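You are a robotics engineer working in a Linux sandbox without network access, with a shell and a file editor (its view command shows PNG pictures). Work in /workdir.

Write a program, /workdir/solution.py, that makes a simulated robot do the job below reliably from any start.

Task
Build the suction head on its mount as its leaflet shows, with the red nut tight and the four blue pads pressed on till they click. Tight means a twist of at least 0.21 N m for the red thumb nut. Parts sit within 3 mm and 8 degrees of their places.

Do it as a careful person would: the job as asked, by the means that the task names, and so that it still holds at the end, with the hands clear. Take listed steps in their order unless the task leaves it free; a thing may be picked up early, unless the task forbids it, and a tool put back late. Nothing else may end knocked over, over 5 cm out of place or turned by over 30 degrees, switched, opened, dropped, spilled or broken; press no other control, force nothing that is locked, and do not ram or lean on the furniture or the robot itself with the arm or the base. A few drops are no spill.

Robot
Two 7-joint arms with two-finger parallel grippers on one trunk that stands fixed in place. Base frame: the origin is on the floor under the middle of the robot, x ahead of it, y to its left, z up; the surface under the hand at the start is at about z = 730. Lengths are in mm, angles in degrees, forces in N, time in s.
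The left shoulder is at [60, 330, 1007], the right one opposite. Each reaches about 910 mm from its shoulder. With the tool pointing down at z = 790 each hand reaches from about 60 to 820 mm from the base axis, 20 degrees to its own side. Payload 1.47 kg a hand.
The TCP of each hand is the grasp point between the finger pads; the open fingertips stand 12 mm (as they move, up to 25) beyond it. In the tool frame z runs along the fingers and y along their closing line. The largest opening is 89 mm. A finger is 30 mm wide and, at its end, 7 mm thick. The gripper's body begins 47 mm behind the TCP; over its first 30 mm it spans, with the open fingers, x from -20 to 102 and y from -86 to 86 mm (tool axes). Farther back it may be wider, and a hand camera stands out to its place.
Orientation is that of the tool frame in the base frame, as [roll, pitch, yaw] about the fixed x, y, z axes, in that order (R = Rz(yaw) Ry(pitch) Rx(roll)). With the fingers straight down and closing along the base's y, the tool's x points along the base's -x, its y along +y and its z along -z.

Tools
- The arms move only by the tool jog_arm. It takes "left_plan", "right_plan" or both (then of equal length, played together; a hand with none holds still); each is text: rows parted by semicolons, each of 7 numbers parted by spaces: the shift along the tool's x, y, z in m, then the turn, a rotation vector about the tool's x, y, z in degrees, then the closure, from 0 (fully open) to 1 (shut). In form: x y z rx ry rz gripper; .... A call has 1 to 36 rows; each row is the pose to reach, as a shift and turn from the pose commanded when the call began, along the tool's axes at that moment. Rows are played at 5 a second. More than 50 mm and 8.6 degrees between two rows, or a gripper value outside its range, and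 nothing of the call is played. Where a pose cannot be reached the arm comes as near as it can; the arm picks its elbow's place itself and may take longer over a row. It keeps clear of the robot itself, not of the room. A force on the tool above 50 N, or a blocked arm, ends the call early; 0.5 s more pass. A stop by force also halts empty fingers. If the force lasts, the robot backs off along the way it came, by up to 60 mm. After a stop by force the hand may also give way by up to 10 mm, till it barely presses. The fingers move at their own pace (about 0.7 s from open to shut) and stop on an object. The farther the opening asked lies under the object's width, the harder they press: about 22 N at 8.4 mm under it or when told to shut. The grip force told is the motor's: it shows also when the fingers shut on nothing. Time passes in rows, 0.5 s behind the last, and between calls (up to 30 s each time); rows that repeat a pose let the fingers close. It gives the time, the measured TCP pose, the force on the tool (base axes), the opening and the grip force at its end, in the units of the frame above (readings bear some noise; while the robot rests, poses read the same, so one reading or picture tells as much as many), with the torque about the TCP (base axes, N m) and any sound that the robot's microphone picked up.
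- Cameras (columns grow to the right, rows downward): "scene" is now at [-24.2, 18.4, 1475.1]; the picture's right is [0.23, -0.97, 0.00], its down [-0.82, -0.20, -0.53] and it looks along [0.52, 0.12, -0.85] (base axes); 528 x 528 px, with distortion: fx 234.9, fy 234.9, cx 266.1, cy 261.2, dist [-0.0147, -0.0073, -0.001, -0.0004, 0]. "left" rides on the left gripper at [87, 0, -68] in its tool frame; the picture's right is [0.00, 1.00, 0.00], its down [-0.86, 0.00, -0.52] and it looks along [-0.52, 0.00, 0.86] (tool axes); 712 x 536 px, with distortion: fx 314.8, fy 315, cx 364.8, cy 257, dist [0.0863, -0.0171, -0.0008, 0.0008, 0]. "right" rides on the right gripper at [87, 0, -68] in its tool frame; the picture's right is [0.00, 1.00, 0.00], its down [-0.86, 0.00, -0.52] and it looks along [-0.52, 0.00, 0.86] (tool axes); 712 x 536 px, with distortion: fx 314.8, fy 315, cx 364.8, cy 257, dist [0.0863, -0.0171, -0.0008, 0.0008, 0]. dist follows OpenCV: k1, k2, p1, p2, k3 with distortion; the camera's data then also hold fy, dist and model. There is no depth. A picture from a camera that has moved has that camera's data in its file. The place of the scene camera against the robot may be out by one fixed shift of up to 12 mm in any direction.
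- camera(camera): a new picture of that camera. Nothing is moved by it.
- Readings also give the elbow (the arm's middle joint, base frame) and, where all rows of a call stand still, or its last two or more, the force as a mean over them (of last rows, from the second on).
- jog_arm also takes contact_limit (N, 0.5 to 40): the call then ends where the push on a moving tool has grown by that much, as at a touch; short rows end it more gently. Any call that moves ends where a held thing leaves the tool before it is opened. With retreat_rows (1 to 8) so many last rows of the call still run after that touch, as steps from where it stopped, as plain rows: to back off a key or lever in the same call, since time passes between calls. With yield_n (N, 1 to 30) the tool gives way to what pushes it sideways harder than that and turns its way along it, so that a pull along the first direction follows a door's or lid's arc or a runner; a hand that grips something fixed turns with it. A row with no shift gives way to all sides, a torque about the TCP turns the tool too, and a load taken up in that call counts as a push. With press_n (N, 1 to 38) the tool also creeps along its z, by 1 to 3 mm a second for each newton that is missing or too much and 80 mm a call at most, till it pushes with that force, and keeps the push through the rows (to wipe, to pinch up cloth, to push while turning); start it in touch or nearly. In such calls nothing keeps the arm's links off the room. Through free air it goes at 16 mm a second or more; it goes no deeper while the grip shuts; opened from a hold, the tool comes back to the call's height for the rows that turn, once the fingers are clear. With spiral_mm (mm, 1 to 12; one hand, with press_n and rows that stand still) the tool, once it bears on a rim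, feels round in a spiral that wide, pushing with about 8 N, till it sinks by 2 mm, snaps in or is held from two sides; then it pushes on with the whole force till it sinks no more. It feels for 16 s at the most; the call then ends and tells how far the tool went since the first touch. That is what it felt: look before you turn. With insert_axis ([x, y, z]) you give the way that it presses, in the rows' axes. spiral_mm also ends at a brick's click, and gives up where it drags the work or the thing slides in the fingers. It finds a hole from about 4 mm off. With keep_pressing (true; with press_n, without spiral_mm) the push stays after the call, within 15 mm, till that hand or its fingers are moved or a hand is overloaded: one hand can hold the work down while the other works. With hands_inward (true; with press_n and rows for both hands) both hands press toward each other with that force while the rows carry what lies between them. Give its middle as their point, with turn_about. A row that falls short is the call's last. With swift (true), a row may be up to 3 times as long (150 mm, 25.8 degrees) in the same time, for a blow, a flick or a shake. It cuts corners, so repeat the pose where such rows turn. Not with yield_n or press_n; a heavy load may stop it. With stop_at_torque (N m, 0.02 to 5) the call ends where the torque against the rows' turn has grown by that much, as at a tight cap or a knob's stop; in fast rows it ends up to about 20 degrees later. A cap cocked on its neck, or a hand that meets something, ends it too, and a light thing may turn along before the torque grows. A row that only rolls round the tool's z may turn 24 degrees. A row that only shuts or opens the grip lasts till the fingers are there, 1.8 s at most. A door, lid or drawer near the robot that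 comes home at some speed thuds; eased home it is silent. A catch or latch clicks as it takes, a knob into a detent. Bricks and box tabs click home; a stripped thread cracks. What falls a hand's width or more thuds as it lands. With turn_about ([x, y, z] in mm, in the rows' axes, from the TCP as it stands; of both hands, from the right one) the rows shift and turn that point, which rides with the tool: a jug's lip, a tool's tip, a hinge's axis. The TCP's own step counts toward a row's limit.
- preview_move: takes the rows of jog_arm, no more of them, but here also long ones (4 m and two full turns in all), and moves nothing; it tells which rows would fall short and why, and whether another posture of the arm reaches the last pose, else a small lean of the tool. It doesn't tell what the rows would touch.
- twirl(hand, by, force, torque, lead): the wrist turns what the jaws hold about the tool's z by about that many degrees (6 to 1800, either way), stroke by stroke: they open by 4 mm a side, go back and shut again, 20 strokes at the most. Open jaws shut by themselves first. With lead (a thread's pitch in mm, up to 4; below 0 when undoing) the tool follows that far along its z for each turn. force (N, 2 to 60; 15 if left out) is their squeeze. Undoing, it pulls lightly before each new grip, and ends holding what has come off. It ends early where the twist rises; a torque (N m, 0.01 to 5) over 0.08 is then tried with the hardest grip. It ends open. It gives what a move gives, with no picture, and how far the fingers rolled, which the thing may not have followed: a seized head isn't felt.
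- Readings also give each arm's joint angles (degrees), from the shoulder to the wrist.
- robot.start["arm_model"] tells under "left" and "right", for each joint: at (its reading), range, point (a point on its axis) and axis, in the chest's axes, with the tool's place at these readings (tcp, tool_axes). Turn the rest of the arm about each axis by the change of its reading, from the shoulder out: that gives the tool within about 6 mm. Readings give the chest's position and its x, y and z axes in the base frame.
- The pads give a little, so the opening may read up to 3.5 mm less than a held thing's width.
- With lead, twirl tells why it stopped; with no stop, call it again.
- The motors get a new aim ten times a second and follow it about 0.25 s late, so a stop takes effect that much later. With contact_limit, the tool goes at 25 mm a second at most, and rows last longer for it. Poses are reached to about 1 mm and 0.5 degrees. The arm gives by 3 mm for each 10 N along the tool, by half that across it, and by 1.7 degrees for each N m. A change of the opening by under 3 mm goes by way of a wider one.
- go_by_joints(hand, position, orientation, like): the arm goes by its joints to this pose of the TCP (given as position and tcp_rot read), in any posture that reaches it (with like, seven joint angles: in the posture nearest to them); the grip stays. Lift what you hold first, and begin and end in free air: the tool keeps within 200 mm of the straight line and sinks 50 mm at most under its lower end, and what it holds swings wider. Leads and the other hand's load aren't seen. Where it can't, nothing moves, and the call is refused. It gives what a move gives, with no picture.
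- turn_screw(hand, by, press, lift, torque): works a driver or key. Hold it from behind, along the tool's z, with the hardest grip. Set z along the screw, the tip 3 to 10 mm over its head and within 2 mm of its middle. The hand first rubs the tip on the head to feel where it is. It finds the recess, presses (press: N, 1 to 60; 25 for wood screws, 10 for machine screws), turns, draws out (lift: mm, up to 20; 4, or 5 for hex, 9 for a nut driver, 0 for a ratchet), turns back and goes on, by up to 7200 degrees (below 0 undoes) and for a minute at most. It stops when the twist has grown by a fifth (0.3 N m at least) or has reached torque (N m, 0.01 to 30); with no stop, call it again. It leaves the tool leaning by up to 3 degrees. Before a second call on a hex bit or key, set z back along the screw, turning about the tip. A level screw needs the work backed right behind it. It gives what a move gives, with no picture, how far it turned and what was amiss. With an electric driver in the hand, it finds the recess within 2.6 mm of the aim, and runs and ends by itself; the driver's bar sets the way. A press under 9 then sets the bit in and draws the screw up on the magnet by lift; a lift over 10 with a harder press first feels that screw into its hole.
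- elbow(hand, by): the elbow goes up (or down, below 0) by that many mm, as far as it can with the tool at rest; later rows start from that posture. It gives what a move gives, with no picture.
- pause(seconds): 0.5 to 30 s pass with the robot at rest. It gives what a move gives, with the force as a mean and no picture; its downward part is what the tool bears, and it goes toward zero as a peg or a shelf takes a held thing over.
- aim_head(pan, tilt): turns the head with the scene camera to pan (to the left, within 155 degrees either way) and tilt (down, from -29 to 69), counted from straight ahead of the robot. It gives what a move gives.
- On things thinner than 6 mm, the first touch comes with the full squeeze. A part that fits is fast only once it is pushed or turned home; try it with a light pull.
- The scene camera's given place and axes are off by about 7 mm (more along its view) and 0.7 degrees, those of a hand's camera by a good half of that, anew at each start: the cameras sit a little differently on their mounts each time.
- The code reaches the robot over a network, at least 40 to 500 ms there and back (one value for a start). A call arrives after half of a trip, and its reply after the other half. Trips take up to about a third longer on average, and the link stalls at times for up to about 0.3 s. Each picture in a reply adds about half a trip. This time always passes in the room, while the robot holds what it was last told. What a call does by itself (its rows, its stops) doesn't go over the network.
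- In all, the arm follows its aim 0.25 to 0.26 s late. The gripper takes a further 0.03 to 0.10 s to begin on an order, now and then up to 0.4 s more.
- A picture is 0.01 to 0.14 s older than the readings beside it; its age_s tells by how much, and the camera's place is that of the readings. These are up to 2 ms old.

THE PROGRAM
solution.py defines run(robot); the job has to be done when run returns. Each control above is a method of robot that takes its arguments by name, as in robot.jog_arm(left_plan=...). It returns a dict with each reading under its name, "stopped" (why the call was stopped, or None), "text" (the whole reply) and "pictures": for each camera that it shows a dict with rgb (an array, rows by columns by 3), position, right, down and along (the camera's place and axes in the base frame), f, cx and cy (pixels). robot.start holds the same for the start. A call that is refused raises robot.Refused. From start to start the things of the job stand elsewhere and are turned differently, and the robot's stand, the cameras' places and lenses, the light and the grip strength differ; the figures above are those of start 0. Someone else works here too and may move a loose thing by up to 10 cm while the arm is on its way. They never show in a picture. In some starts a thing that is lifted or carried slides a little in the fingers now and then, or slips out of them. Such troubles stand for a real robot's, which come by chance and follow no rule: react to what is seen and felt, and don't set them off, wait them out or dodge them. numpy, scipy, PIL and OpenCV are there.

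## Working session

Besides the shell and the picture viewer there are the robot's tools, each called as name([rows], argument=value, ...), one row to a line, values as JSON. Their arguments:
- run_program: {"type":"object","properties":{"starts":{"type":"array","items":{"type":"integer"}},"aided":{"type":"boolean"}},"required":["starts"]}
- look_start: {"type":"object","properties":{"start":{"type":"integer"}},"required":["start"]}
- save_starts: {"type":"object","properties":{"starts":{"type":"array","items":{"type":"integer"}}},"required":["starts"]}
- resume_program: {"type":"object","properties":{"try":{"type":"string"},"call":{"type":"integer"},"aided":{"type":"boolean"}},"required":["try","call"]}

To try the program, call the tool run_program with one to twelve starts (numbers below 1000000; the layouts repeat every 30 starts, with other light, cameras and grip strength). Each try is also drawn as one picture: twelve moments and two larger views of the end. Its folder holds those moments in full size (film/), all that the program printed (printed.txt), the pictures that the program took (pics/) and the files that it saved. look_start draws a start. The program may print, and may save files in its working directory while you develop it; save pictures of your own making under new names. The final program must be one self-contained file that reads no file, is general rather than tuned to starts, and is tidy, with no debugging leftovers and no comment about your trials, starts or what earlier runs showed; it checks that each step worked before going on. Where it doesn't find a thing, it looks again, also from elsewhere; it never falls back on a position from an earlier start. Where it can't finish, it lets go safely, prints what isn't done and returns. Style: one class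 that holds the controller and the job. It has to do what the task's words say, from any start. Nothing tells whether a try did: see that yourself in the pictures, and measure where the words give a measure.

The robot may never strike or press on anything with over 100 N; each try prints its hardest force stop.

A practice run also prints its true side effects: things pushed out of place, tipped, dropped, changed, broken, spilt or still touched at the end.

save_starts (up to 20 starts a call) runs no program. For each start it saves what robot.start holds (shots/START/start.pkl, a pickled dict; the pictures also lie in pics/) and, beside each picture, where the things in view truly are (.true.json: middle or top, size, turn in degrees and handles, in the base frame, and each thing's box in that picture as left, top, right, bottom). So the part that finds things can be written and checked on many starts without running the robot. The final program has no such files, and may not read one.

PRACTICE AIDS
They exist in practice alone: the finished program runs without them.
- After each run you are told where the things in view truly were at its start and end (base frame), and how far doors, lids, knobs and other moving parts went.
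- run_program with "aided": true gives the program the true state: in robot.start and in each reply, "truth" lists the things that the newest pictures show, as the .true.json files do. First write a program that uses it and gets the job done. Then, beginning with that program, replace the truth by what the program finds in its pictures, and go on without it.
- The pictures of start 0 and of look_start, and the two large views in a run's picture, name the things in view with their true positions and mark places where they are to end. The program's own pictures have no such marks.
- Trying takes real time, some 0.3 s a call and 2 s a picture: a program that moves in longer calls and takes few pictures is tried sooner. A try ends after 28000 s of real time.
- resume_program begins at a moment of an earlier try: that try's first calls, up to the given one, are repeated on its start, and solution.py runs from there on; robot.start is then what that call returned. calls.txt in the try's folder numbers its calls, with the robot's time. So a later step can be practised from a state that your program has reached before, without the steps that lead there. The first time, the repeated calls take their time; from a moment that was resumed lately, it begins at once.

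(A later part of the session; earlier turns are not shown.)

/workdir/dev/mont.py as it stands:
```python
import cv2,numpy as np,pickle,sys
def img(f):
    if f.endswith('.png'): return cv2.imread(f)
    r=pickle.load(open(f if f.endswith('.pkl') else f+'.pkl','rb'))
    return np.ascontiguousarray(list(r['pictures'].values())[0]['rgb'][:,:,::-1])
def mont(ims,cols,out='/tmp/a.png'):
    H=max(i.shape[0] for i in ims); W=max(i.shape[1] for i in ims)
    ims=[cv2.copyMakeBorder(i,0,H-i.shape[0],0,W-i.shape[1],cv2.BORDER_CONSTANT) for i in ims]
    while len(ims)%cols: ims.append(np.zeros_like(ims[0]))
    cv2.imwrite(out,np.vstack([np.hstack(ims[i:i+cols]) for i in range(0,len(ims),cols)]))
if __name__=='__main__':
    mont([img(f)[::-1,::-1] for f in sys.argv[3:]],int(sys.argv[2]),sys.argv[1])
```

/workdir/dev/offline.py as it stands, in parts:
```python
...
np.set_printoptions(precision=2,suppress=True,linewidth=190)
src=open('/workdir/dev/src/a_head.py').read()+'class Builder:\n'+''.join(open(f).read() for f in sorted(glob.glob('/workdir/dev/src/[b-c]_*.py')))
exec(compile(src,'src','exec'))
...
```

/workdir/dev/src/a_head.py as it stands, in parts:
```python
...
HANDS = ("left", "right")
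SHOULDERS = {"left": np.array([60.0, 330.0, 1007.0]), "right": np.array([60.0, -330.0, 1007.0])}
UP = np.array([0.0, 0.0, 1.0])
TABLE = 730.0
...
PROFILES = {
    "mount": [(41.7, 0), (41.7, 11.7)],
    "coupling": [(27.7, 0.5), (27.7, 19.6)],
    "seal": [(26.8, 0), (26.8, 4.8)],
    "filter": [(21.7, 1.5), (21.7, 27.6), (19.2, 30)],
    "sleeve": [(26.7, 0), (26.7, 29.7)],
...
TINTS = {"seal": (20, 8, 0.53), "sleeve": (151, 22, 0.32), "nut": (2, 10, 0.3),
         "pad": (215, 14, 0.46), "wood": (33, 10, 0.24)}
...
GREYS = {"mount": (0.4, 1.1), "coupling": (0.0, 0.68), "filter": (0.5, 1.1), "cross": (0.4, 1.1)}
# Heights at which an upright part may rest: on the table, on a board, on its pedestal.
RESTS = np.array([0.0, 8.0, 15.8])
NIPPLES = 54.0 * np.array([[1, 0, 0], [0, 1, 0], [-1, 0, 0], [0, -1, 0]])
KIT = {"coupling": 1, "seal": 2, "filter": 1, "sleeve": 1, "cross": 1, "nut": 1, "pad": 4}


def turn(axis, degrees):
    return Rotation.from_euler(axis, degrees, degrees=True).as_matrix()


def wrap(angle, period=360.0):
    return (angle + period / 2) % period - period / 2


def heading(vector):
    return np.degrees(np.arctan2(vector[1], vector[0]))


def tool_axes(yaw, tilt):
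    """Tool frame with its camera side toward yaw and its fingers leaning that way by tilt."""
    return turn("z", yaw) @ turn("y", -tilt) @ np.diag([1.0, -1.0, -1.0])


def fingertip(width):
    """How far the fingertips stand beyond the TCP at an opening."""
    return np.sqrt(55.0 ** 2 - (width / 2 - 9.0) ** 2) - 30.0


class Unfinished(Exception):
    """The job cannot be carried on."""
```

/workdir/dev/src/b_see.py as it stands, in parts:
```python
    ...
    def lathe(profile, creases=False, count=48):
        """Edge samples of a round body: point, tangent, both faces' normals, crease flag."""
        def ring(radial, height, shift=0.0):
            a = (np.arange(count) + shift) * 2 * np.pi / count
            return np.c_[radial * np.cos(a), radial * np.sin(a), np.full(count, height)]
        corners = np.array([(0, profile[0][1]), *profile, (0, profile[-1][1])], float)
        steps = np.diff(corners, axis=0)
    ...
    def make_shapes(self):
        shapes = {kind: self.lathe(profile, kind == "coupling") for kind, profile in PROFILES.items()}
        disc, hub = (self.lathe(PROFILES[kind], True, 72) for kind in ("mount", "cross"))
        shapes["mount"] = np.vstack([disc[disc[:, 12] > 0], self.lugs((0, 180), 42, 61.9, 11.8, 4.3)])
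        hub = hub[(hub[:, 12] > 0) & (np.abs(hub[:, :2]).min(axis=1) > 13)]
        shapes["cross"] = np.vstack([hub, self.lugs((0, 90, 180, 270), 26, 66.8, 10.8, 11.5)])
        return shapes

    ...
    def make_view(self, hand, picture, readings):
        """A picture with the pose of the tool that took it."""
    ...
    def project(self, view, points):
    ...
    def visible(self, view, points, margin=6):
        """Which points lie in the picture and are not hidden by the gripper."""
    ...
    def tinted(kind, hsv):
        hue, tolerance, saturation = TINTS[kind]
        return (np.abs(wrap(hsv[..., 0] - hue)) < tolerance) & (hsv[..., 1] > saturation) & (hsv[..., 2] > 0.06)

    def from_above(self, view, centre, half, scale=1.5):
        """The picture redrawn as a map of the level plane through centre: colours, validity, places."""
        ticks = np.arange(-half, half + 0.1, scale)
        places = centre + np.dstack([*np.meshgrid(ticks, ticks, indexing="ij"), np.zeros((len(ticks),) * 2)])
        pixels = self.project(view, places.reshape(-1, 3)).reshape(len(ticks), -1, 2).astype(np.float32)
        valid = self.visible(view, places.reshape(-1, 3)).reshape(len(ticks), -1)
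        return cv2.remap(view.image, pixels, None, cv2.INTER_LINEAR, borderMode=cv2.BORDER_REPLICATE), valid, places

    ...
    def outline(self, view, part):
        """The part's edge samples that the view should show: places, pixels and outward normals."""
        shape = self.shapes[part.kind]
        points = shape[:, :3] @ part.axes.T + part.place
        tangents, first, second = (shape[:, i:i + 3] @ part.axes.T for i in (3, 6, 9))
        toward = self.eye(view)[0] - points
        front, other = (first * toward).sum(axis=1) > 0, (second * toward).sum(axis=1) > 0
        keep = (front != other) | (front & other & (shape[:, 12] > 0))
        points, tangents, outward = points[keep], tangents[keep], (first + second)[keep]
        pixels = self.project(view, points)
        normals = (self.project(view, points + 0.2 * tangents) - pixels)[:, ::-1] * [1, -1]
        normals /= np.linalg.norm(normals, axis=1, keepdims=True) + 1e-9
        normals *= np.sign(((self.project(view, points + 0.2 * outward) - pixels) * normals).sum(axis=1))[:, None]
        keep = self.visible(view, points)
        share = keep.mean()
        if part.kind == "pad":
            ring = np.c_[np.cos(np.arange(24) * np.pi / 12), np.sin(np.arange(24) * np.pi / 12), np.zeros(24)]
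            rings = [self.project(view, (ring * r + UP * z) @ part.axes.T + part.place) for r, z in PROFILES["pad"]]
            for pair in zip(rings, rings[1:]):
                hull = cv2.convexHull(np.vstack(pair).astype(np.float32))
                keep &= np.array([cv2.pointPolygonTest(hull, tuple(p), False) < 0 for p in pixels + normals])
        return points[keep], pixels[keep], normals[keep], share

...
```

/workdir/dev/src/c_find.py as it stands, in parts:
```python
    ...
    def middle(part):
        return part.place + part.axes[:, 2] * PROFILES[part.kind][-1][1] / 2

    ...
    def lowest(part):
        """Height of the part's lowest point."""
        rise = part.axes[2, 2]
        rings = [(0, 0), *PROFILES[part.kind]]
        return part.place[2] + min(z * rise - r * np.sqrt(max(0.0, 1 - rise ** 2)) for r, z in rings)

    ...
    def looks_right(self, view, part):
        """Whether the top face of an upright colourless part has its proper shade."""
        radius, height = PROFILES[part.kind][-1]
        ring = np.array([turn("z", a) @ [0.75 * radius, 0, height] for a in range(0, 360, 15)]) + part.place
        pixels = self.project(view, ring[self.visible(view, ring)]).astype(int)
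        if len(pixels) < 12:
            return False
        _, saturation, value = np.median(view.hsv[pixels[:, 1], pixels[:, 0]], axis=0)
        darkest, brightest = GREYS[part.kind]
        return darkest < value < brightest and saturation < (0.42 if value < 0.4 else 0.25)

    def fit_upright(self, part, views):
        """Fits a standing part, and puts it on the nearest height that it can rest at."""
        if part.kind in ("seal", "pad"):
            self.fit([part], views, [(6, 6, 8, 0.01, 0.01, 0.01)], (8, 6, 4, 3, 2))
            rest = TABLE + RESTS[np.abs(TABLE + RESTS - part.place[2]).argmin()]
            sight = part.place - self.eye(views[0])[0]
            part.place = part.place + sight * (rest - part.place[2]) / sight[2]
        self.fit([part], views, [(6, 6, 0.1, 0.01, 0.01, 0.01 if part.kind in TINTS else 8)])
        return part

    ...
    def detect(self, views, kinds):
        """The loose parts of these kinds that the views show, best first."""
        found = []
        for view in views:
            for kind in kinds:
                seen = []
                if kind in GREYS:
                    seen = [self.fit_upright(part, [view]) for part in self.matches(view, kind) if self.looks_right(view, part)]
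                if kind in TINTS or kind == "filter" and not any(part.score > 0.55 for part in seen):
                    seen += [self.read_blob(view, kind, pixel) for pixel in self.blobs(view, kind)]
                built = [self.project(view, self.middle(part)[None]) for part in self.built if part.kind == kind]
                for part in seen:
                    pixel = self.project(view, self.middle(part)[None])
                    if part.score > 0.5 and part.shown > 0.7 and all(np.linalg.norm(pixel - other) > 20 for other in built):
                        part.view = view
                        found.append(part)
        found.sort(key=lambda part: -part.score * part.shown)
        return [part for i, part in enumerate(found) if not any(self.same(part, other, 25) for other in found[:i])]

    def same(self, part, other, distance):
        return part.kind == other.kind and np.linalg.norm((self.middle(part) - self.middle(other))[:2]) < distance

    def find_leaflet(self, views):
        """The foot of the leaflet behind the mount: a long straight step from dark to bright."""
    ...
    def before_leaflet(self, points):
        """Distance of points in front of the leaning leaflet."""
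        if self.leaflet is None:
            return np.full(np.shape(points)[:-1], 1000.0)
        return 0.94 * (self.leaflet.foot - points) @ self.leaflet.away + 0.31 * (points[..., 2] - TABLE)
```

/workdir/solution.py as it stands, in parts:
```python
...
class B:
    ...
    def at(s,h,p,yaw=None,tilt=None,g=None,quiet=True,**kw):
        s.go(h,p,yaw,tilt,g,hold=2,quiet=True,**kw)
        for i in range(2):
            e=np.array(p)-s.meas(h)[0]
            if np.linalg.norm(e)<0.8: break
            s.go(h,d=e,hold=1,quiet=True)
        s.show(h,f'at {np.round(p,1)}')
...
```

```bash
cd /workdir; python3 - <<'E'
s=open('dev/src/a_head.py').read()
s=s.replace('''RESTS = np.array([0.0, 8.0, 15.8])''','''RESTS = {"pad": np.array([0.0, 8.0]), "seal": np.array([0.0, 8.0, 15.8])}''')
s=s.replace('''KIT = {"coupling": 1, "seal": 2, "filter": 1, "sleeve": 1, "cross": 1, "nut": 1, "pad": 4}
''','''# Width across the fingers, height of the held spot, and how far the fingertips pass that spot.
GRIPS = {"coupling": (9.6, 65.0, 5.0), "seal": (53.8, 2.5, 4.5), "filter": (43.3, 21.0, 9.0),
         "sleeve": (52.8, 21.0, 9.0), "cross": (60.8, 6.0, 3.8), "nut": (31.2, 9.5, 5.5), "pad": (29.0, 27.0, 16.0)}
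# The leaflet's steps: part, height of its underside when seated, and how far it slides down a close fit.
STEPS = [("coupling", 12.0, 9.0), ("seal", 31.8, 39.0), ("filter", 36.7, 34.0), ("sleeve", 36.7, 31.0),
         ("seal", 66.7, 15.0), ("cross", 71.7, 11.0), ("nut", 83.6, 15.0), *[("pad", 83.6, 10.0)] * 4]
STUD_TOP = TABLE + 98.0
TRAVEL = TABLE + 160.0
''')
s=s.replace('''class Unfinished(Exception):
    """The job cannot be carried on."""
''','''class Setback(Exception):
    """A step did not go as it should."""
''')
open('dev/src/a_head.py','w').write(s)
s=open('dev/src/c_find.py').read()
s=s.replace('''        ring = np.array([turn("z", a) @ [0.75 * radius, 0, height] for a in range(0, 360, 15)]) + part.place
        pixels = self.project(view, ring[self.visible(view, ring)]).astype(int)
        if len(pixels) < 12:
            return False
        _, saturation, value = np.median(view.hsv[pixels[:, 1], pixels[:, 0]], axis=0)
        darkest, brightest = GREYS[part.kind]
        return darkest < value < brightest and saturation < (0.42 if value < 0.4 else 0.25)
''','''        face = np.vstack([circle(share * radius, height) for share in (0.7, 0.9)]) + part.place
        pixels = self.project(view, face[self.visible(view, face)]).astype(int)
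        if len(pixels) < 24:
            return False
        hsv = view.hsv[pixels[:, 1], pixels[:, 0]]
        _, saturation, value = np.median(hsv, axis=0)
        darkest, brightest = GREYS[part.kind]
        return (darkest < value < brightest and saturation < (0.42 if value < 0.4 else 0.25)
                and self.tinted("sleeve", hsv).mean() < 0.15)
''')
s=s.replace('''        if part.kind in ("seal", "pad"):''','''        if part.kind in RESTS:''').replace("rest = TABLE + RESTS[np.abs(TABLE + RESTS - part.place[2]).argmin()]","rest = min(TABLE + RESTS[part.kind], key=lambda height: abs(height - part.place[2]))")
s=s.replace('''        return [part for i, part in enumerate(found) if not any(self.same(part, other, 25) for other in found[:i])]

    def same(self, part, other, distance):
        return part.kind == other.kind and np.linalg.norm((self.middle(part) - self.middle(other))[:2]) < distance
''','''        return [part for i, part in enumerate(found) if all(self.apart(part, other) > 22 for other in found[:i])]

    def apart(self, part, other):
        return np.linalg.norm((self.middle(part) - self.middle(other))[:2])
''')
open('dev/src/c_find.py','w').write(s)
s=open('dev/src/a_head.py').read()
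s=s.replace('''def tool_axes(yaw, tilt):''','''def circle(radius, height, count=24, shift=0.0):
    angles = (np.arange(count) + shift) * 2 * np.pi / count
    return np.c_[radius * np.cos(angles), radius * np.sin(angles), np.full(count, height)]


def tool_axes(yaw, tilt):''')
open('dev/src/a_head.py','w').write(s)
s=open('dev/src/b_see.py').read()
s=s.replace('''        def ring(radial, height, shift=0.0):
            a = (np.arange(count) + shift) * 2 * np.pi / count
            return np.c_[radial * np.cos(a), radial * np.sin(a), np.full(count, height)]
''','''        def ring(radial, height, shift=0.0):
            return circle(radial, height, count, shift)
''').replace('''            ring = np.c_[np.cos(np.arange(24) * np.pi / 12), np.sin(np.arange(24) * np.pi / 12), np.zeros(24)]
            rings = [self.project(view, (ring * r + UP * z) @ part.axes.T + part.place) for r, z in PROFILES["pad"]]''','''            rings = [self.project(view, circle(r, z) @ part.axes.T + part.place) for r, z in PROFILES["pad"]]''')
open('dev/src/b_see.py','w').write(s)
s=open('dev/offline.py').read()
s+="KIT=['coupling','seal','filter','sleeve','cross','nut','pad']\n"
open('dev/offline.py','w').write(s)
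E
cat > dev/src/a_init.py <<'E'
class Builder:
    """Sees, moves and builds."""

    def __init__(self, robot):
        self.robot = robot
        self.state = robot.start
        self.shapes = self.make_shapes()
        self.cameras = {}
        for hand in HANDS:
            picture = robot.start["pictures"][hand]
            tool = Rotation.from_euler("xyz", self.state[hand + "_tcp_rot"], degrees=True).as_matrix()
            self.cameras[hand] = Record(given=tool.T @ np.array([picture["right"], picture["down"], picture["along"]]).T,
                                        place=tool.T @ (np.array(picture["position"]) - self.state[hand + "_position"]),
                                        error=np.zeros(7))
        self.aims = {hand: self.pose(hand) for hand in HANDS}
        self.openings = {hand: 89.0 for hand in HANDS}
        self.mount = self.leaflet = self.held = self.area = None
        self.mounts = {}            # the mount as each hand measures it
        self.parts = []             # loose parts
        self.built = []             # seated parts
        self.overview = []          # the last pictures of the whole bench
        self.boards = np.zeros((0, 3))
        self.blocked = []           # poses that an arm did not get to

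E
cat > dev/src/d_move.py <<'E'
    # ------------------------------------------------------------------ moving

    @staticmethod
    def bearing(hand, place):
        return heading(place - SHOULDERS[hand])

    def pose(self, hand):
        """The measured pose, with the yaw counted the way the wrist is wound."""
        place = np.array(self.state[hand + "_position"], float) + UP * self.cameras[hand].error[6]
        axes = Rotation.from_euler("xyz", self.state[hand + "_tcp_rot"], degrees=True).as_matrix()
        wound = self.bearing(hand, place) + self.state[hand + "_joint angles"][6] * (1 if hand == "left" else -1)
        return Record(hand=hand, place=place, axes=axes, yaw=wound + wrap(heading(axes[:, 1]) + 90 - wound),
                      tilt=np.degrees(np.arctan2(axes[2, 0], -axes[2, 2])))

    def goal(self, hand, place=None, yaw=None, tilt=None, height=None):
        """A pose to go to; what is not given stays as it was last aimed at."""
        last = self.aims[hand]
        place = np.array(last.place if place is None else place, float)
        place[2] = place[2] if height is None else height
        bearing = self.bearing(hand, place)
        yaw = last.yaw if yaw is None else bearing + wrap(yaw - bearing)
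        tilt = last.tilt if tilt is None else tilt
        return Record(hand=hand, place=place, yaw=yaw, tilt=tilt, axes=tool_axes(yaw, tilt))

    def move(self, *goals, step=None, opening=None, hold=1, limit=None):
        """Moves straight to the goals. With a force limit, tells whether a touch ended the move."""
        starts = [self.pose(goal.hand) for goal in goals]
        pace = step or (22.0 if self.held else 32.0)
        count = max(max(np.linalg.norm(goal.place - start.place) / pace,
                        np.hypot(goal.yaw - start.yaw, goal.tilt - start.tilt) / 5.6, 1) for goal, start in zip(goals, starts))
        shares = np.arange(1, np.ceil(count) + 1) / np.ceil(count)
        if step is None:
            shares = shares * shares * (3 - 2 * shares)
        rows = np.r_[shares, np.ones(hold)]
        arguments = {} if limit is None else {"contact_limit": limit}
        for goal, start in zip(goals, starts):
            self.openings[goal.hand] = self.openings[goal.hand] if opening is None else opening
            self.aims[goal.hand] = goal
            plan = []
            for share in rows[:36]:
                axes = tool_axes(start.yaw + share * (goal.yaw - start.yaw), start.tilt + share * (goal.tilt - start.tilt))
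                plan.append([*start.axes.T @ (goal.place - start.place) * share / 1000,
                             *Rotation.from_matrix(start.axes.T @ axes).as_rotvec(degrees=True),
                             np.clip(1 - self.openings[goal.hand] / 89, 0, 1)])
            arguments[goal.hand + "_plan"] = "; ".join(" ".join(f"{value:.5f}" for value in row) for row in plan)
        self.state = self.robot.jog_arm(**arguments)
        stopped = self.state["stopped"]
        if self.held and self.state[self.held.hand + "_grip_width"] < self.held.width - 6:
            lost, self.held = self.held, None
            raise Setback(f"the {lost.kind} slipped out of the fingers")
        if stopped and limit is None:
            raise Setback(stopped)
        if not stopped and len(shares) > 36:
            return self.move(*goals, step=step, hold=hold, limit=limit)
        for goal in goals if not stopped else ():
            now = self.pose(goal.hand)
            if np.linalg.norm(now.place - goal.place) > 15 or np.hypot(now.yaw - goal.yaw, now.tilt - goal.tilt) > 4:
                self.blocked.append(goal)
                raise Setback(f"the {goal.hand} arm fell short of its goal")
        return bool(stopped)

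    def settle(self, goal, within=0.4, limit=6):
        """Comes down onto a pose in small steps, till the hand stands right over it."""
        for above in (3.0, 1.5, 0.0, 0.0, 0.0):
            if self.move(self.goal(goal.hand, goal.place + UP * above, goal.yaw, goal.tilt), step=5, limit=limit):
                return False
            if np.linalg.norm((self.pose(goal.hand).place - goal.place)[:2]) < within:
                break
        return True

    def grip(self, hand, opening):
        """Sets the fingers where the hand stands, and gives the width that they come to."""
        self.move(self.goal(hand, self.pose(hand).place), opening=opening, hold=3)
        return self.state[hand + "_grip_width"]

    def rise(self, hand, height=TRAVEL, step=None):
        place = self.pose(hand).place
        if place[2] < height - 3:
            self.move(self.goal(hand, place, height=height), step=step, hold=0)

    def travel(self, goal, opening=None):
        """Goes to a pose in free air, once the other hand is out of the way."""
        other = HANDS[goal.hand == "left"]
        self.rise(goal.hand, min(TRAVEL, goal.place[2]))
        if np.linalg.norm(self.pose(other).place - self.parking(other).place) > 30:
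            self.rise(other)
            self.move(self.parking(other), hold=0)
        self.move(goal, opening=opening, hold=2)

    def parking(self, hand):
        place = SHOULDERS[hand] * [0, 1.5, 1] + [400, 0, 0]
        return self.goal(hand, place, self.bearing(hand, place), 0)

    def look(self, hand):
        return self.make_view(hand, self.robot.camera(camera=hand)["pictures"][hand], self.state)

    # ------------------------------------------------------------------ planning poses

    @staticmethod
    def stretch(hand, place, axes):
        """Distance from the shoulder to the wrist at a pose; the arm is straight at about 640."""
        x, y, z = (SHOULDERS[hand] - place) @ axes
        return np.hypot(np.hypot(x, y) - 76, z + 247)

    def within_reach(self, hand, place, yaw, tilt):
        """A goal, drawn toward the shoulder as far as the arm needs it."""
        goal = self.goal(hand, place, yaw, tilt)
        while self.stretch(hand, goal.place, goal.axes) > 620:
            goal = self.goal(hand, goal.place - 10 * turn("z", self.bearing(hand, goal.place))[:, 0], yaw, tilt)
        return goal

    def builders(self, place=None):
        """The hands that can work straight down at the mount, or at another place."""
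        place = np.r_[(self.mount.place if place is None else place)[:2], TRAVEL]
        stretches = {hand: self.stretch(hand, place, tool_axes(0, 0)) for hand in HANDS}
        return [hand for hand in HANDS if stretches[hand] < max(615, min(*stretches.values(), 634) + 1)]

    def columns(self, parts):
        """The mount, the boards and these parts as upright columns: x, y, radius, top."""
        rows = [(x, y, 4, z) for x, y, z in self.boards]
        for part in [self.mount, *parts]:
            radius, height = max(r for r, _ in PROFILES[part.kind]), PROFILES[part.kind][-1][1]
            if abs(part.axes[2, 2]) < 0.9:
                rows.append((*self.middle(part)[:2], np.hypot(radius, height / 2), self.middle(part)[2] + radius))
                continue
            rows.append((*part.place[:2], radius, self.middle(part)[2] + height / 2))
            extras = {"mount": [(0, 0, 14, 20), (50, 0, 16, 7), (-50, 0, 16, 7)], "coupling": [(0, 0, 8, 86)],
                      "cross": [(*place[:2] * share, 14, 22) for place in NIPPLES for share in (0.65, 1.04)]}
            rows += [(*(part.place + part.axes @ [x, y, 0])[:2], r, part.place[2] + z) for x, y, r, z in extras.get(part.kind, ())]
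        return np.array(rows)

    @staticmethod
    def gripper(width, opening):
        """Points on the fingers, the body and the wrist, in the tool frame."""
        fingers = [(x, side * (opening / 2 + out * (7 + 0.45 * back)), fingertip(width) - back)
                   for x in (-15, 0, 15) for side in (-1, 1) for out in (0, 1) for back in (0, 10, 20, 35, 50)]
        body = [(x, y, -47) for x in np.linspace(-20, 102, 12) for y in np.linspace(-1, 1, 13) * (86 if x < 30 else 48)]
        camera = [(114, y, z) for y in (-45, 0, 45) for z in (-65, -95)]
        return np.vstack([fingers, body, camera, circle(55, -80), circle(60, -130), circle(70, -200), circle(110, -250)])

    def clearance(self, points, columns):
        """The least distance of some points from the columns and the leaflet."""
        columns = columns[np.linalg.norm(columns[:, :2] - points[0, :2], axis=1) < np.where(columns[:, 3] < TABLE + 10, 150, 400)]
        beside = np.linalg.norm(points[:, None, :2] - columns[:, :2], axis=2) - columns[:, 2]
        return min(np.maximum(beside, points[:, 2:] - columns[:, 3]).min(initial=99), self.before_leaflet(points).min() - 4)

    def best_pose(self, goals, width, opening, others):
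        """Of these goals, the one that is easiest to reach and leaves most room, or None."""
        shape, columns, ranked = self.gripper(width, opening), self.columns(others), []
        for goal in goals:
            stretches = [self.stretch(goal.hand, np.r_[goal.place[:2], z], goal.axes) for z in (goal.place[2], TRAVEL)]
            wrist = abs(goal.yaw - self.bearing(goal.hand, goal.place))
            if max(stretches) > 622 or min(stretches) < 200 or wrist > (135 if abs(goal.tilt) < 25 else 105):
                continue
            if any(goal.hand == bad.hand and np.linalg.norm((goal.place - bad.place)[:2]) < 50
                   and np.hypot(goal.yaw - bad.yaw, 2 * (goal.tilt - bad.tilt)) < 25 for bad in self.blocked):
                continue
            room = self.clearance(shape @ goal.axes.T + goal.place, columns)
            if room > 2:
                idle = np.linalg.norm(self.aims[goal.hand].place - self.parking(goal.hand).place) < 30
                cost = -min(room, 12) + (wrist / 70) ** 2 + abs(goal.tilt) / 8 + max(max(stretches) - 560, 0) / 25 + idle
                ranked.append((cost, goal))
        return min(ranked, key=lambda pair: pair[0], default=(0, None))[1]

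    def grasp(self, part, hand, yaw, tilt):
        """The pose from which a hand grips a part."""
        width, height, past = GRIPS[part.kind]
        if part.axes[2, 2] < 0.9 or abs(tilt) > 25:
            height, past = (21.0, 12.0) if part.kind == "pad" else (PROFILES[part.kind][-1][1] / 2, 8.0)
        axes = tool_axes(yaw, tilt)
        spot = part.place + part.axes[:, 2] * height
        corner = spot[2] + past * axes[2, 2] - 15 * abs(axes[2, 0])
        return self.goal(hand, spot - (fingertip(width) - past) * axes[:, 2] + UP * max(0, TABLE + 1.5 - corner), yaw, tilt)

    def plan_grasp(self, part, others, direct):
        """A grasp that lets the part go straight onto the mount, or else one to set it down anew."""
        lean = np.degrees(np.arccos(np.clip(part.axes[2, 2], -1, 1)))
        if lean < 20:
            square = part.kind == "cross" or getattr(part, "square", False)
            first = heading(part.axes[:, 0]) + 45 * (part.kind == "cross")
            ways = [(yaw, tilt) for yaw in (first + np.arange(0, 360, 90) if square else range(0, 360, 10))
                    for tilt in ([0] if direct else [0, 8, 16, 22, -8, -16])]
        elif direct:
            return None
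        else:
            ends = range(0, 360, 15) if lean > 150 else heading(part.axes[:, 2]) + np.array([0, 180][:1 + (part.kind != "pad")])
            lean = min(lean, 90)
            ways = [way for yaw in ends for way in ((yaw, -lean / 3), (yaw + 180, 2 * lean / 3))]
        hands = self.builders() if direct else HANDS
        width = GRIPS[part.kind][0]
        return self.best_pose([self.grasp(part, hand, *way) for hand in hands for way in ways], width, width + 18, others)

E
cat > dev/src/e_job.py <<'E'
    # ------------------------------------------------------------------ taking stock

    def wanted(self):
        """The kinds of the parts still to be built in, one entry a part."""
        return [kind for kind, _, _ in STEPS[len(self.built):]]

    def others(self, part):
        return [other for other in self.parts + self.built if other is not part]

    def survey(self, sideways=0.0):
        """Looks over the bench with both hands, and lists the loose parts and the boards."""
        for hand in HANDS:
            self.rise(hand, TRAVEL + 40)
        self.overview = []
        for ahead in (320, 460, 600):
            self.move(*[self.goal(hand, [ahead + sideways / 2, (175 + sideways) * side, TABLE + 280], sideways / 3 * side, 17)
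                        for hand, side in zip(HANDS, (1, -1))], opening=89, hold=2)
            self.overview += [self.look(hand) for hand in HANDS]
        if self.mount is None:
            self.mount = next((part for part in self.detect(self.overview, ["mount"]) if part.score > 0.7), None)
            if self.mount is None:
                return
        self.leaflet = self.leaflet or self.find_leaflet(self.overview)
        wanted = self.wanted()
        found = [part for part in self.detect(self.overview, sorted(set(wanted))) if 35 < self.apart(part, self.mount) < 520]
        self.parts = [part for kind in sorted(set(wanted)) for part in [p for p in found if p.kind == kind][:wanted.count(kind)]]
        wood = []
        for view in self.overview:
            colours, valid, places = self.from_above(view, self.mount.place + UP * 8, 400, 4.0)
            mask = self.tinted("wood", cv2.cvtColor(colours / 255, cv2.COLOR_RGB2HSV)) & valid & (self.before_leaflet(places) > 10)
            wood.append(cv2.morphologyEx(mask.astype(np.uint8), cv2.MORPH_OPEN, np.ones((5, 5))))
        self.boards = places[::2, ::2][np.any(wood, axis=0)[::2, ::2]]

    def take_stock(self):
        """Surveys, from other places if need be, till the mount and all parts are found."""
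        for sideways in (0.0, 70.0, -45.0):
            self.survey(sideways)
            if self.mount is not None and len(self.parts) == len(self.wanted()):
                return
        if self.mount is None:
            raise Setback("the mount was not found")

    def calibrate(self, hand):
        """Finds how the camera truly sits on the hand, from views all round the mount."""
        views = [view for view in self.overview if view.hand == hand]
        bearing = self.bearing(hand, self.mount.place)
        for wrist, tilt in ((-115, 0), (-55, 32), (0, -8), (55, 32), (115, 0)):
            axes = tool_axes(bearing + wrist, tilt)
            sight = axes @ [-0.42, 0, 0.91]
            lens = axes @ self.cameras[hand].place
            place = self.mount.place - lens + sight * (TRAVEL - 15 + lens[2] - TABLE) / sight[2]
            self.travel(self.within_reach(hand, place, bearing + wrist, tilt))
            views.append(self.look(hand))
        mount = Record(kind="mount", place=self.mount.place.copy(), axes=self.mount.axes)
        parts = [mount] + [part for part in self.parts if part.axes[2, 2] > 0.99]
        spreads = [(8, 8, 5 if part.kind in RESTS else 0.15, 0.01, 0.01, 0.01 if part.kind in TINTS else 4) for part in parts]
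        self.fit(parts, views, spreads, (14, 12, 10, 8, 6, 4, 3, 2, 2), calibrate=hand)
        if mount.score < 0.7:
            self.cameras[hand].error = np.zeros(7)
            raise Setback(f"the {hand} camera could not be calibrated")
        self.mount = self.mounts[hand] = mount

    def confirm(self, part, hand, yaw):
        """Takes a close look at a part; tells whether it and its neighbours are still as they were listed."""
        self.travel(self.within_reach(hand, np.r_[self.middle(part)[:2], TRAVEL], yaw, 0), opening=GRIPS[part.kind][0] + 18)
        view = self.look(hand)
        found = [new for new in self.detect([view], sorted(set(self.wanted()))) if 35 < self.apart(new, self.mount) < 520]
        unseen, strays, unchanged = list(self.parts), [], False
        for new in found:
            old = next((old for old in unseen if old.kind == new.kind and self.apart(old, new) < 15), None)
            if old is None:
                strays.append(new)
                continue
            unseen = [other for other in unseen if other is not old]
            if old is part:
                unchanged = self.apart(old, new) < 12 and abs(old.axes[2, 2] - new.axes[2, 2]) < 0.3
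                if part.kind == "cross":
                    new.axes = turn("z", heading(old.axes[:, 0]) + wrap(heading(new.axes[:, 0]) - heading(old.axes[:, 0]), 90))
                old.place, old.axes = new.place, old.axes if part.kind == "coupling" else new.axes
        gone = [part] if any(old is part for old in unseen) else []
        for new in (new for new in strays if new.score > 0.65):
            alike = [old for old in unseen if old.kind == new.kind and self.apart(old, new) < 130]
            if sum(old.kind == new.kind for old in self.parts) < self.wanted().count(new.kind):
                self.parts.append(new)
            elif alike:
                gone.append(min(alike, key=lambda old: (old is not part, self.apart(old, new))))
                self.parts.append(new)
                unchanged = False
        self.parts = [old for old in self.parts if not any(old is other for other in gone)]
        return unchanged

    # ------------------------------------------------------------------ handling parts

    def pick(self, part, goal):
        """Grips a part and lifts it; tells whether it is held as planned."""
        hand, width = goal.hand, GRIPS[part.kind][0]
        self.move(self.goal(hand, goal.place, goal.yaw, goal.tilt, height=max(goal.place[2] + 35, TRAVEL if abs(goal.tilt) > 1 else 0)), hold=0)
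        if abs(goal.tilt) > 1:
            self.move(self.goal(hand, height=goal.place[2] + 35), hold=0)
        if not self.settle(goal, within=0.8) or self.move(goal, step=4, limit=6):
            raise Setback(f"the fingers met something on the way to the {part.kind}")
        reading = self.grip(hand, 0)
        if part.kind == "coupling":
            cornered = width + 1.2 < reading < 1.5 * width + 1
            part.axes, part.square = turn("z", goal.yaw + 45 * cornered), True
            if cornered:
                self.grip(hand, width + 18)
                return False
        if abs(reading - width) > 3:
            raise Setback(f"the fingers did not close on the {part.kind}")
        now = self.pose(hand)
        offset = (part.place - now.place) @ now.axes
        offset[1] -= ((self.middle(part) - now.place) @ now.axes)[1]
        self.held = Record(kind=part.kind, hand=hand, width=reading, offset=offset, axes=now.axes.T @ part.axes)
        self.parts = [other for other in self.parts if other is not part]
        self.rise(hand, now.place[2] + 20, step=8)
        return True

    def carried(self):
        """The held part, where it now is."""
        now = self.pose(self.held.hand)
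        return Record(kind=self.held.kind, place=now.place + now.axes @ self.held.offset, axes=now.axes @ self.held.axes)

    def check_hold(self):
        """Measures how the part sits in the fingers, and gives the picture."""
        view, part, now = self.look(self.held.hand), self.carried(), self.pose(self.held.hand)
        spin = 0.01 if part.kind != "cross" else 2
        self.fit([part], [view], [(3, 1, 3, 0.3, 2, spin)], (16, 12, 8, 6, 4, 3, 2, 2), now.axes)
        if part.score > 0.4:
            self.held.offset, self.held.axes = (part.place - now.place) @ now.axes, now.axes.T @ part.axes
        return view

    def upright_tilt(self):
        """The tilt of the tool at which the held part stands upright."""
        x, _, z = self.held.axes[:, 2]
        return wrap(np.degrees(np.arctan2(x, -z)) - 15, 360 if self.held.kind == "pad" else 180) + 15

    def release(self):
        """Lets go of the held part and lifts the hand clear of it."""
        held, self.held = self.held, None
        self.grip(held.hand, held.width + 15)
        self.rise(held.hand, self.pose(held.hand).place[2] + 25, step=10)

    def free_spots(self, near):
        """Bare places on the bench from which a part can be built in later, nearest first."""
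        room = 0
        for view in self.overview:
            colours, valid, places = self.from_above(view, self.mount.place, 400, 2.5)
            bare = valid & (cv2.Canny(cv2.medianBlur(colours.astype(np.uint8), 5), 60, 90) == 0)
            room = np.maximum(room, 2.5 * cv2.distanceTransform(bare.astype(np.uint8), cv2.DIST_L2, 5))
        radius = 68 if self.held.kind == "cross" else max(r for r, _ in PROFILES[self.held.kind])
        spots = places[::6, ::6][room[::6, ::6] > radius + 10] * [1, 1, 0] + UP * TABLE
        columns = self.columns(self.parts)
        gaps = (np.linalg.norm(spots[:, None, :2] - columns[:, :2], axis=2) - columns[:, 2]).min(axis=1) - radius
        ranked = []
        for spot, gap in zip(spots, gaps):
            inside = cv2.pointPolygonTest(self.area, tuple(spot[:2]), True)
            distance = np.linalg.norm((spot - self.mount.place)[:2])
            if gap > 12 and inside > -15 and distance > 135 and any(
                    self.stretch(hand, spot + UP * (TRAVEL - TABLE), tool_axes(0, 0)) < 605 for hand in self.builders()):
                cramped = max(0, 45 - gap) * 5 + max(0, 130 - self.before_leaflet(spot)) * 4 + max(0, 170 - distance) * 2
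                ranked.append((np.linalg.norm((spot - near)[:2]) + cramped, spot))
        return [spot for _, spot in sorted(ranked, key=lambda pair: pair[0])]

    def set_down(self):
        """Puts the held part on a bare place, as near to upright as the wrist allows."""
        held, hand = self.held, self.held.hand
        self.rise(hand)
        self.check_hold()
        tilt = np.clip(self.upright_tilt(), -30, 60)
        for spot in self.free_spots(self.pose(hand).place)[:60]:
            goals = []
            for yaw in range(0, 360, 15):
                axes = tool_axes(yaw, tilt)
                part = Record(kind=held.kind, place=axes @ held.offset, axes=axes @ held.axes)
                goals.append(self.goal(hand, spot - np.r_[self.middle(part)[:2], self.lowest(part)], yaw, tilt))
            goal = self.best_pose(goals, held.width, held.width + 15, self.parts + self.built)
            if goal:
                break
        else:
            raise Setback(f"there is no bare place for the {held.kind}")
        self.travel(self.goal(hand, goal.place, goal.yaw, goal.tilt, height=max(TRAVEL, goal.place[2] + 105)))
        self.move(self.goal(hand, height=goal.place[2] + 35), hold=0)
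        self.move(self.goal(hand, height=goal.place[2] + 5), step=5, limit=5)
        self.move(self.goal(hand, height=goal.place[2] - 4), step=2, limit=3)
        part = self.carried()
        if abs(part.axes[2, 2]) > 0.9:
            part.axes = turn("z", heading(part.axes[:, 0]))
            part.place[2] = TABLE
        self.parts.append(part)
        self.release()
        return part

    def fetch(self, kind, part=None, stack=None):
        """Picks up a part of this kind, ready to be built in.

        A part that lies badly is first set down anew. Given the stack that will stand in its way
        later, the part is only made ready and left on the bench.
        """
        for _ in range(10):
            if not any(part is other for other in self.parts):
                if not any(other.kind == kind for other in self.parts):
                    self.take_stock()
                alike = [other for other in self.parts if other.kind == kind]
                if not alike:
                    raise Setback(f"no {kind} was found")
                part = min(alike, key=lambda other: self.apart(other, part or self.mount))
            goal = self.plan_grasp(part, self.others(part) + (stack or []), True)
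            if goal and stack:
                return
            direct = goal is not None
            goal = goal or self.plan_grasp(part, self.others(part), False)
            if goal is None:
                raise Setback(f"the {kind} cannot be gripped where it is")
            if not self.confirm(part, goal.hand, goal.yaw):
                continue
            yaw = goal.yaw
            if kind == "cross":
                yaw += wrap(heading(part.axes[:, 0]) + 45 - yaw, 90)
            elif abs(part.axes[2, 2]) < 0.9:
                yaw += wrap(heading(part.axes[:, 2]) - yaw, 180)
            if self.pick(part, self.grasp(part, goal.hand, yaw, goal.tilt)):
                if direct:
                    return
                part = self.set_down()
        raise Setback(f"the {kind} could not be picked up")

E
cat > dev/mk.py <<'E'
import glob,sys
src=''.join(open(f).read() for f in sorted(glob.glob('/workdir/dev/src/*.py')))
for f in sys.argv[1:]: src+='\n\n'+open(f).read()
open('/workdir/solution.py','w').write(src); compile(src,'solution.py','exec'); print(len(src.split('\n')),'lines')
E
cat > dev/dbg.py <<'E'
import pickle,time,traceback
np.set_printoptions(precision=2,suppress=True,linewidth=200)
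LOG=open('log.txt','w')
def log(*a):
    print(*a,file=LOG,flush=True)
class Spy:
    def __init__(s,r): s.r=r; s.start=r.start; s.Refused=r.Refused; s.n=0; s.last=r.start; s.truth=r.start.get('truth')
    def __getattr__(s,name):
        def call(**kw):
            s.n+=1; L=getattr(s.r,name)(**kw)
            if 'truth' in L: s.truth=L['truth']
            if name=='camera':
                pickle.dump({'pictures':{h:{k:v for k,v in p.items() if k!='rgb'} for h,p in L['pictures'].items()},'truth':L.get('truth'),'last':{k:v for k,v in s.last.items() if k not in('pictures','truth','text')},'err':{h:c.error.copy() for h,c in s.b.cameras.items()},'cams':{h:vars(c).copy() for h,c in s.b.cameras.items()}},open(f'v{s.n:03d}.pkl','wb'))
                log(f'{s.n} camera',kw['camera']); return L
            if name=='preview_move': return L
            s.last=L
            hs=[h for h in HANDS if h+'_plan' in kw or kw.get('hand')==h]
            x=[l[:150] for l in L['text'].split('\n') if not l.startswith(('left_','right_','chest','head','t:')) and 'joints allow' not in l]
            for h in hs:
                p=s.b.aims[h]
                log(f"{s.n} {name[:3]} {h[0]} t{L['t']} at",L[h+'_position'],'err',(np.array(L[h+'_position'])+UP*s.b.cameras[h].error[6]-p.place).round(1),f'y{p.yaw:.0f} t{p.tilt:.0f}','j7',L[h+'_joint angles'][6],'F',L[h+'_contact_force'],'w',L[h+'_grip_width'],*([f"lim{kw['contact_limit']}"] if 'contact_limit' in kw else []),*x)
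            return L
        return call
def pp(p): return f"{p.kind} {p.place.round(2)} yaw {heading(p.axes[:,0]):.1f} lean {np.degrees(np.arccos(np.clip(p.axes[2,2],-1,1))):.1f} s{getattr(p,'score',-1):.2f}"
class Debug(Builder):
    def __init__(s,robot):
        spy=Spy(robot); spy.b=s; super().__init__(spy)
    def tru(s,kind,near):
        T=s.robot.truth or []; T=T.get('things',[]) if isinstance(T,dict) else T
        name={'nut':'red thumb','filter':'white filter','seal':'orange seal','pad':'suction pad'}.get(kind,kind)
        T=sorted([t for t in T if name in t['name']],key=lambda t:np.linalg.norm(np.array(t['centre'])-near))[:1]
        return [(t['centre'],t['yaw'],t['tilt']) for t in T]
    def survey(s,*a):
        super().survey(*a); log('SURVEY',s.mount and pp(s.mount),s.leaflet and (s.leaflet.foot,heading(s.leaflet.away)),len(s.boards)); [log('   ',pp(p),s.tru(p.kind,p.place)) for p in s.parts]
    def calibrate(s,h):
        try: super().calibrate(h)
        finally: e=s.cameras[h].error; log('CALIB',h,e[:3],np.degrees(e[3:6]),e[6:],pp(s.mount))
    def confirm(s,part,hand,yaw):
        a=pp(part); r=super().confirm(part,hand,yaw); log('CONFIRM',r,a,'->',pp(part),s.tru(part.kind,part.place),len(s.parts)); return r
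    def detect(s,views,kinds):
        F=super().detect(views,kinds)
        if len(views)==1: log('   seen',[f'{p.kind} {p.place[0]:.0f},{p.place[1]:.0f},{p.place[2]:.0f} {p.score:.2f}'+('' if p.axes[2,2]>.99 else f' up{p.axes[2,2]:.1f}') for p in F])
        return F
    def fit(s,parts,*a,**k):
        super().fit(parts,*a,**k); s.lastfit=parts[0]
    def check_hold(s):
        o=s.held.offset.copy(); v=super().check_hold(); c=s.carried()
        log('HOLD',s.held.kind,o,'->',s.held.offset,f'tilt {s.upright_tilt():.1f} score {s.lastfit.score:.2f}','mid',s.middle(c),s.tru(c.kind,c.place)); return v
    def say(s,*a): log('##',*a)
E
cat > /tmp/exp1.py <<'E'
def run(robot):
    b=Debug(robot); h='right'
    for hh,e in {'left':[0.58,-3.77,0.54,0.11,0.13,-0.09],'right':[2.93,1.29,-6.39,-0.13,0.13,-0.17]}.items():
        b.cameras[hh]=Record(given=Rotation.from_euler('xyz',[-31.13,0,90],degrees=True).as_matrix(),place=np.array([86.6,0,-67.3]),error=np.r_[e[:3],np.radians(e[3:]),0])
    def part(kind,place,yaw=0): return Record(kind=kind,place=np.array(place,float),axes=turn('z',yaw))
    b.mount=part('mount',(495.05,128.1,730),90); b.openings[h]=50
    b.built=[part(k,b.mount.place+UP*z,90) for k,z,_ in STEPS[:7]]
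    b.parts=[part('pad',p) for p in [(419,63,730),(276,42,730),(403,241,730),(565,345,730)]]
    b.builders=lambda place=None:['right']
    pads=list(b.parts); cross=b.built[5]
    def bottom(): return b.carried().place
    def tr(): return b.tru('pad',b.pose(h).place)
    def take(i,n):
        b.fetch('pad',pads[i]); b.rise(h,920)
        b.travel(b.goal(h,[*b.mount.place[:2],920],b.bearing(h,b.mount.place),0))
        v=b.check_hold(); b.fit([cross],[v],[(1,1,.3,.2,.2,4)]); log('CROSS',pp(cross),b.tru('cross',cross.place))
        return cross.place+cross.axes@NIPPLES[n]+UP*11.9
    def over(T,z,o=(0,0)): return b.goal(h,T+[*o,z]-b.aims[h].axes@b.held.offset)
    def probe(T,o):
        b.settle(over(T,12.5,o),0.3); e=bottom()-T
        b.move(over(T,5,o),step=1.5,limit=2.5); log('PROBE',o,'before',e,'after',bottom()-T,tr()); return (bottom()-T)[2]<8
    try:
        T=take(0,2); log('T',T); b.move(over(T,22),hold=0)
        for o in [(0,0),(1,0),(-1,0),(0,1),(0,-1)]:
            if probe(T,o): break
        for f in (4,8,12,17,24):
            b.move(over(T,-9,o),step=1.2,limit=f); log('PRESS',f,bottom()-T,tr(),[k for k in b.state if 'sound' in k])
            if 'click' in b.state['text']: break
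        b.look(h); b.release(); log(tr()); b.rise(h,900); b.look(h); log(tr()); b.built.append(part('pad',T))
        T=take(1,1); log('T',T); b.move(over(T,22),hold=0)
        for o in [(2.4,0),(0,2.4),(-2,0),(0,-2),(1.6,0),(0,1.6),(-1.2,0),(0,-1.2),(.8,0),(0,.8),(0,0)]:
            if probe(T,o): break
        b.move(over(T,0,np.array(o)/2),step=1.5,limit=4); log('IN',bottom()-T,tr())
        b.release(); log(tr()); b.move(b.goal(h,T+UP*(27+25+12)),opening=0,hold=3)
        for f in (5,10,16,24,34):
            b.move(b.goal(h,T+UP*(27+25-12)),step=1.5,limit=f); log('PUSH',f,b.pose(h).place-T,tr())
            if 'click' in b.state['text']: break
        b.rise(h,900); b.look(h); log(tr())
    except Exception: log(traceback.format_exc())
    print(''.join(l for l in open('log.txt') if not l[0].isdigit() or 'sound' in l or 'click' in l))
E
python3 dev/mk.py dev/dbg.py /tmp/exp1.py
```

```text
949 lines
```

resume_program(try="009_start0", call=176, aided=true)

```text
start 0: the program crashed; ended at 388 s after 0 calls; force stops 0; side effects: none; picture: runs/014_start0/film.png
truly, at the start (base frame, mm): black coupling middle [557.0, 247.0, 773.0], turned -83.0 degrees; orange seal middle [322.0, 311.0, 748.0], turned -94.0 degrees; orange seal middle [317.0, 221.0, 748.0], turned -94.0 degrees; white filter middle [430.0, 331.0, 745.0], turned 166.0 degrees; green filter sleeve middle [587.0, 113.0, 745.0], turned -97.0 degrees; silver cross middle [531.0, -53.0, 741.0], turned 167.0 degrees; red thumb nut middle [414.0, 182.0, 737.0], turned 38.0 degrees; blue suction pad middle [565.0, 345.0, 743.0], turned 147.0 degrees; blue suction pad middle [419.0, 63.0, 743.0], turned -109.0 degrees; blue suction pad middle [403.0, 241.0, 743.0],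 turned -126.0 degrees; blue suction pad middle [276.0, 42.0, 743.0], turned 165.0 degrees; black holder ring middle [488.0, 497.0, 740.0], turned 90.0 degrees; black thumb nut middle [410.0, 502.0, 737.0], turned 90.0 degrees; black holder ring middle [570.0, 497.0, 740.0], turned 90.0 degrees; black holder ring middle [488.0, 577.0, 740.0], turned 90.0 degrees; dock sign middle [335.0, 540.0, 757.0], turned -90.0 degrees
truly, at the end (base frame, mm): black coupling middle [495.0, 128.0, 785.0], turned -89.0 degrees; orange seal middle [495.0, 128.0, 799.0], turned -93.0 degrees; orange seal middle [494.0, 128.0, 764.0], turned -92.0 degrees; green filter sleeve middle [494.0, 129.0, 782.0], turned -96.0 degrees; silver cross middle [495.0, 128.0, 813.0], turned -179.0 degrees; red thumb nut middle [495.0, 128.0, 821.0], turned -37.0 degrees; blue suction pad middle [565.0, 345.0, 743.0], turned 147.0 degrees; blue suction pad middle [419.0, 63.0, 743.0], turned -109.0 degrees; blue suction pad middle [403.0, 241.0, 743.0], turned -126.0 degrees; blue suction pad middle [276.0, 42.0, 743.0], turned 165.0 degrees; pad board middle [360.0, -7.0, 737.0], turned -90.0 degrees; dock sign middle [335.0, 540.0, 757.0], turned -90.0 degrees; black thumb nut middle [410.0, 502.0, 737.0], turned 90.0 degrees; seal board middle [319.0, 266.0, 741.0], turned -94.0 degrees; sign foot middle [335.0, 540.0, 739.0], turned -90.0 degrees; suction head leaflet middle [755.0, 80.0, 863.0], turned -87.0 degrees
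Traceback (most recent call last):
  File "solution.py", line 910, in run
    b=Debug(robot); h='right'
  File "solution.py", line 884, in __init__
    spy=Spy(robot); spy.b=s; super().__init__(spy)
                             ~~~~~~~~~~~~~~~~^^^^^
  File "solution.py", line 87, in __init__
    picture = robot.start["pictures"][hand]
              ~~~~~~~~~~~~~~~~~~~~~~~^^^^^^
KeyError: 'left'
```

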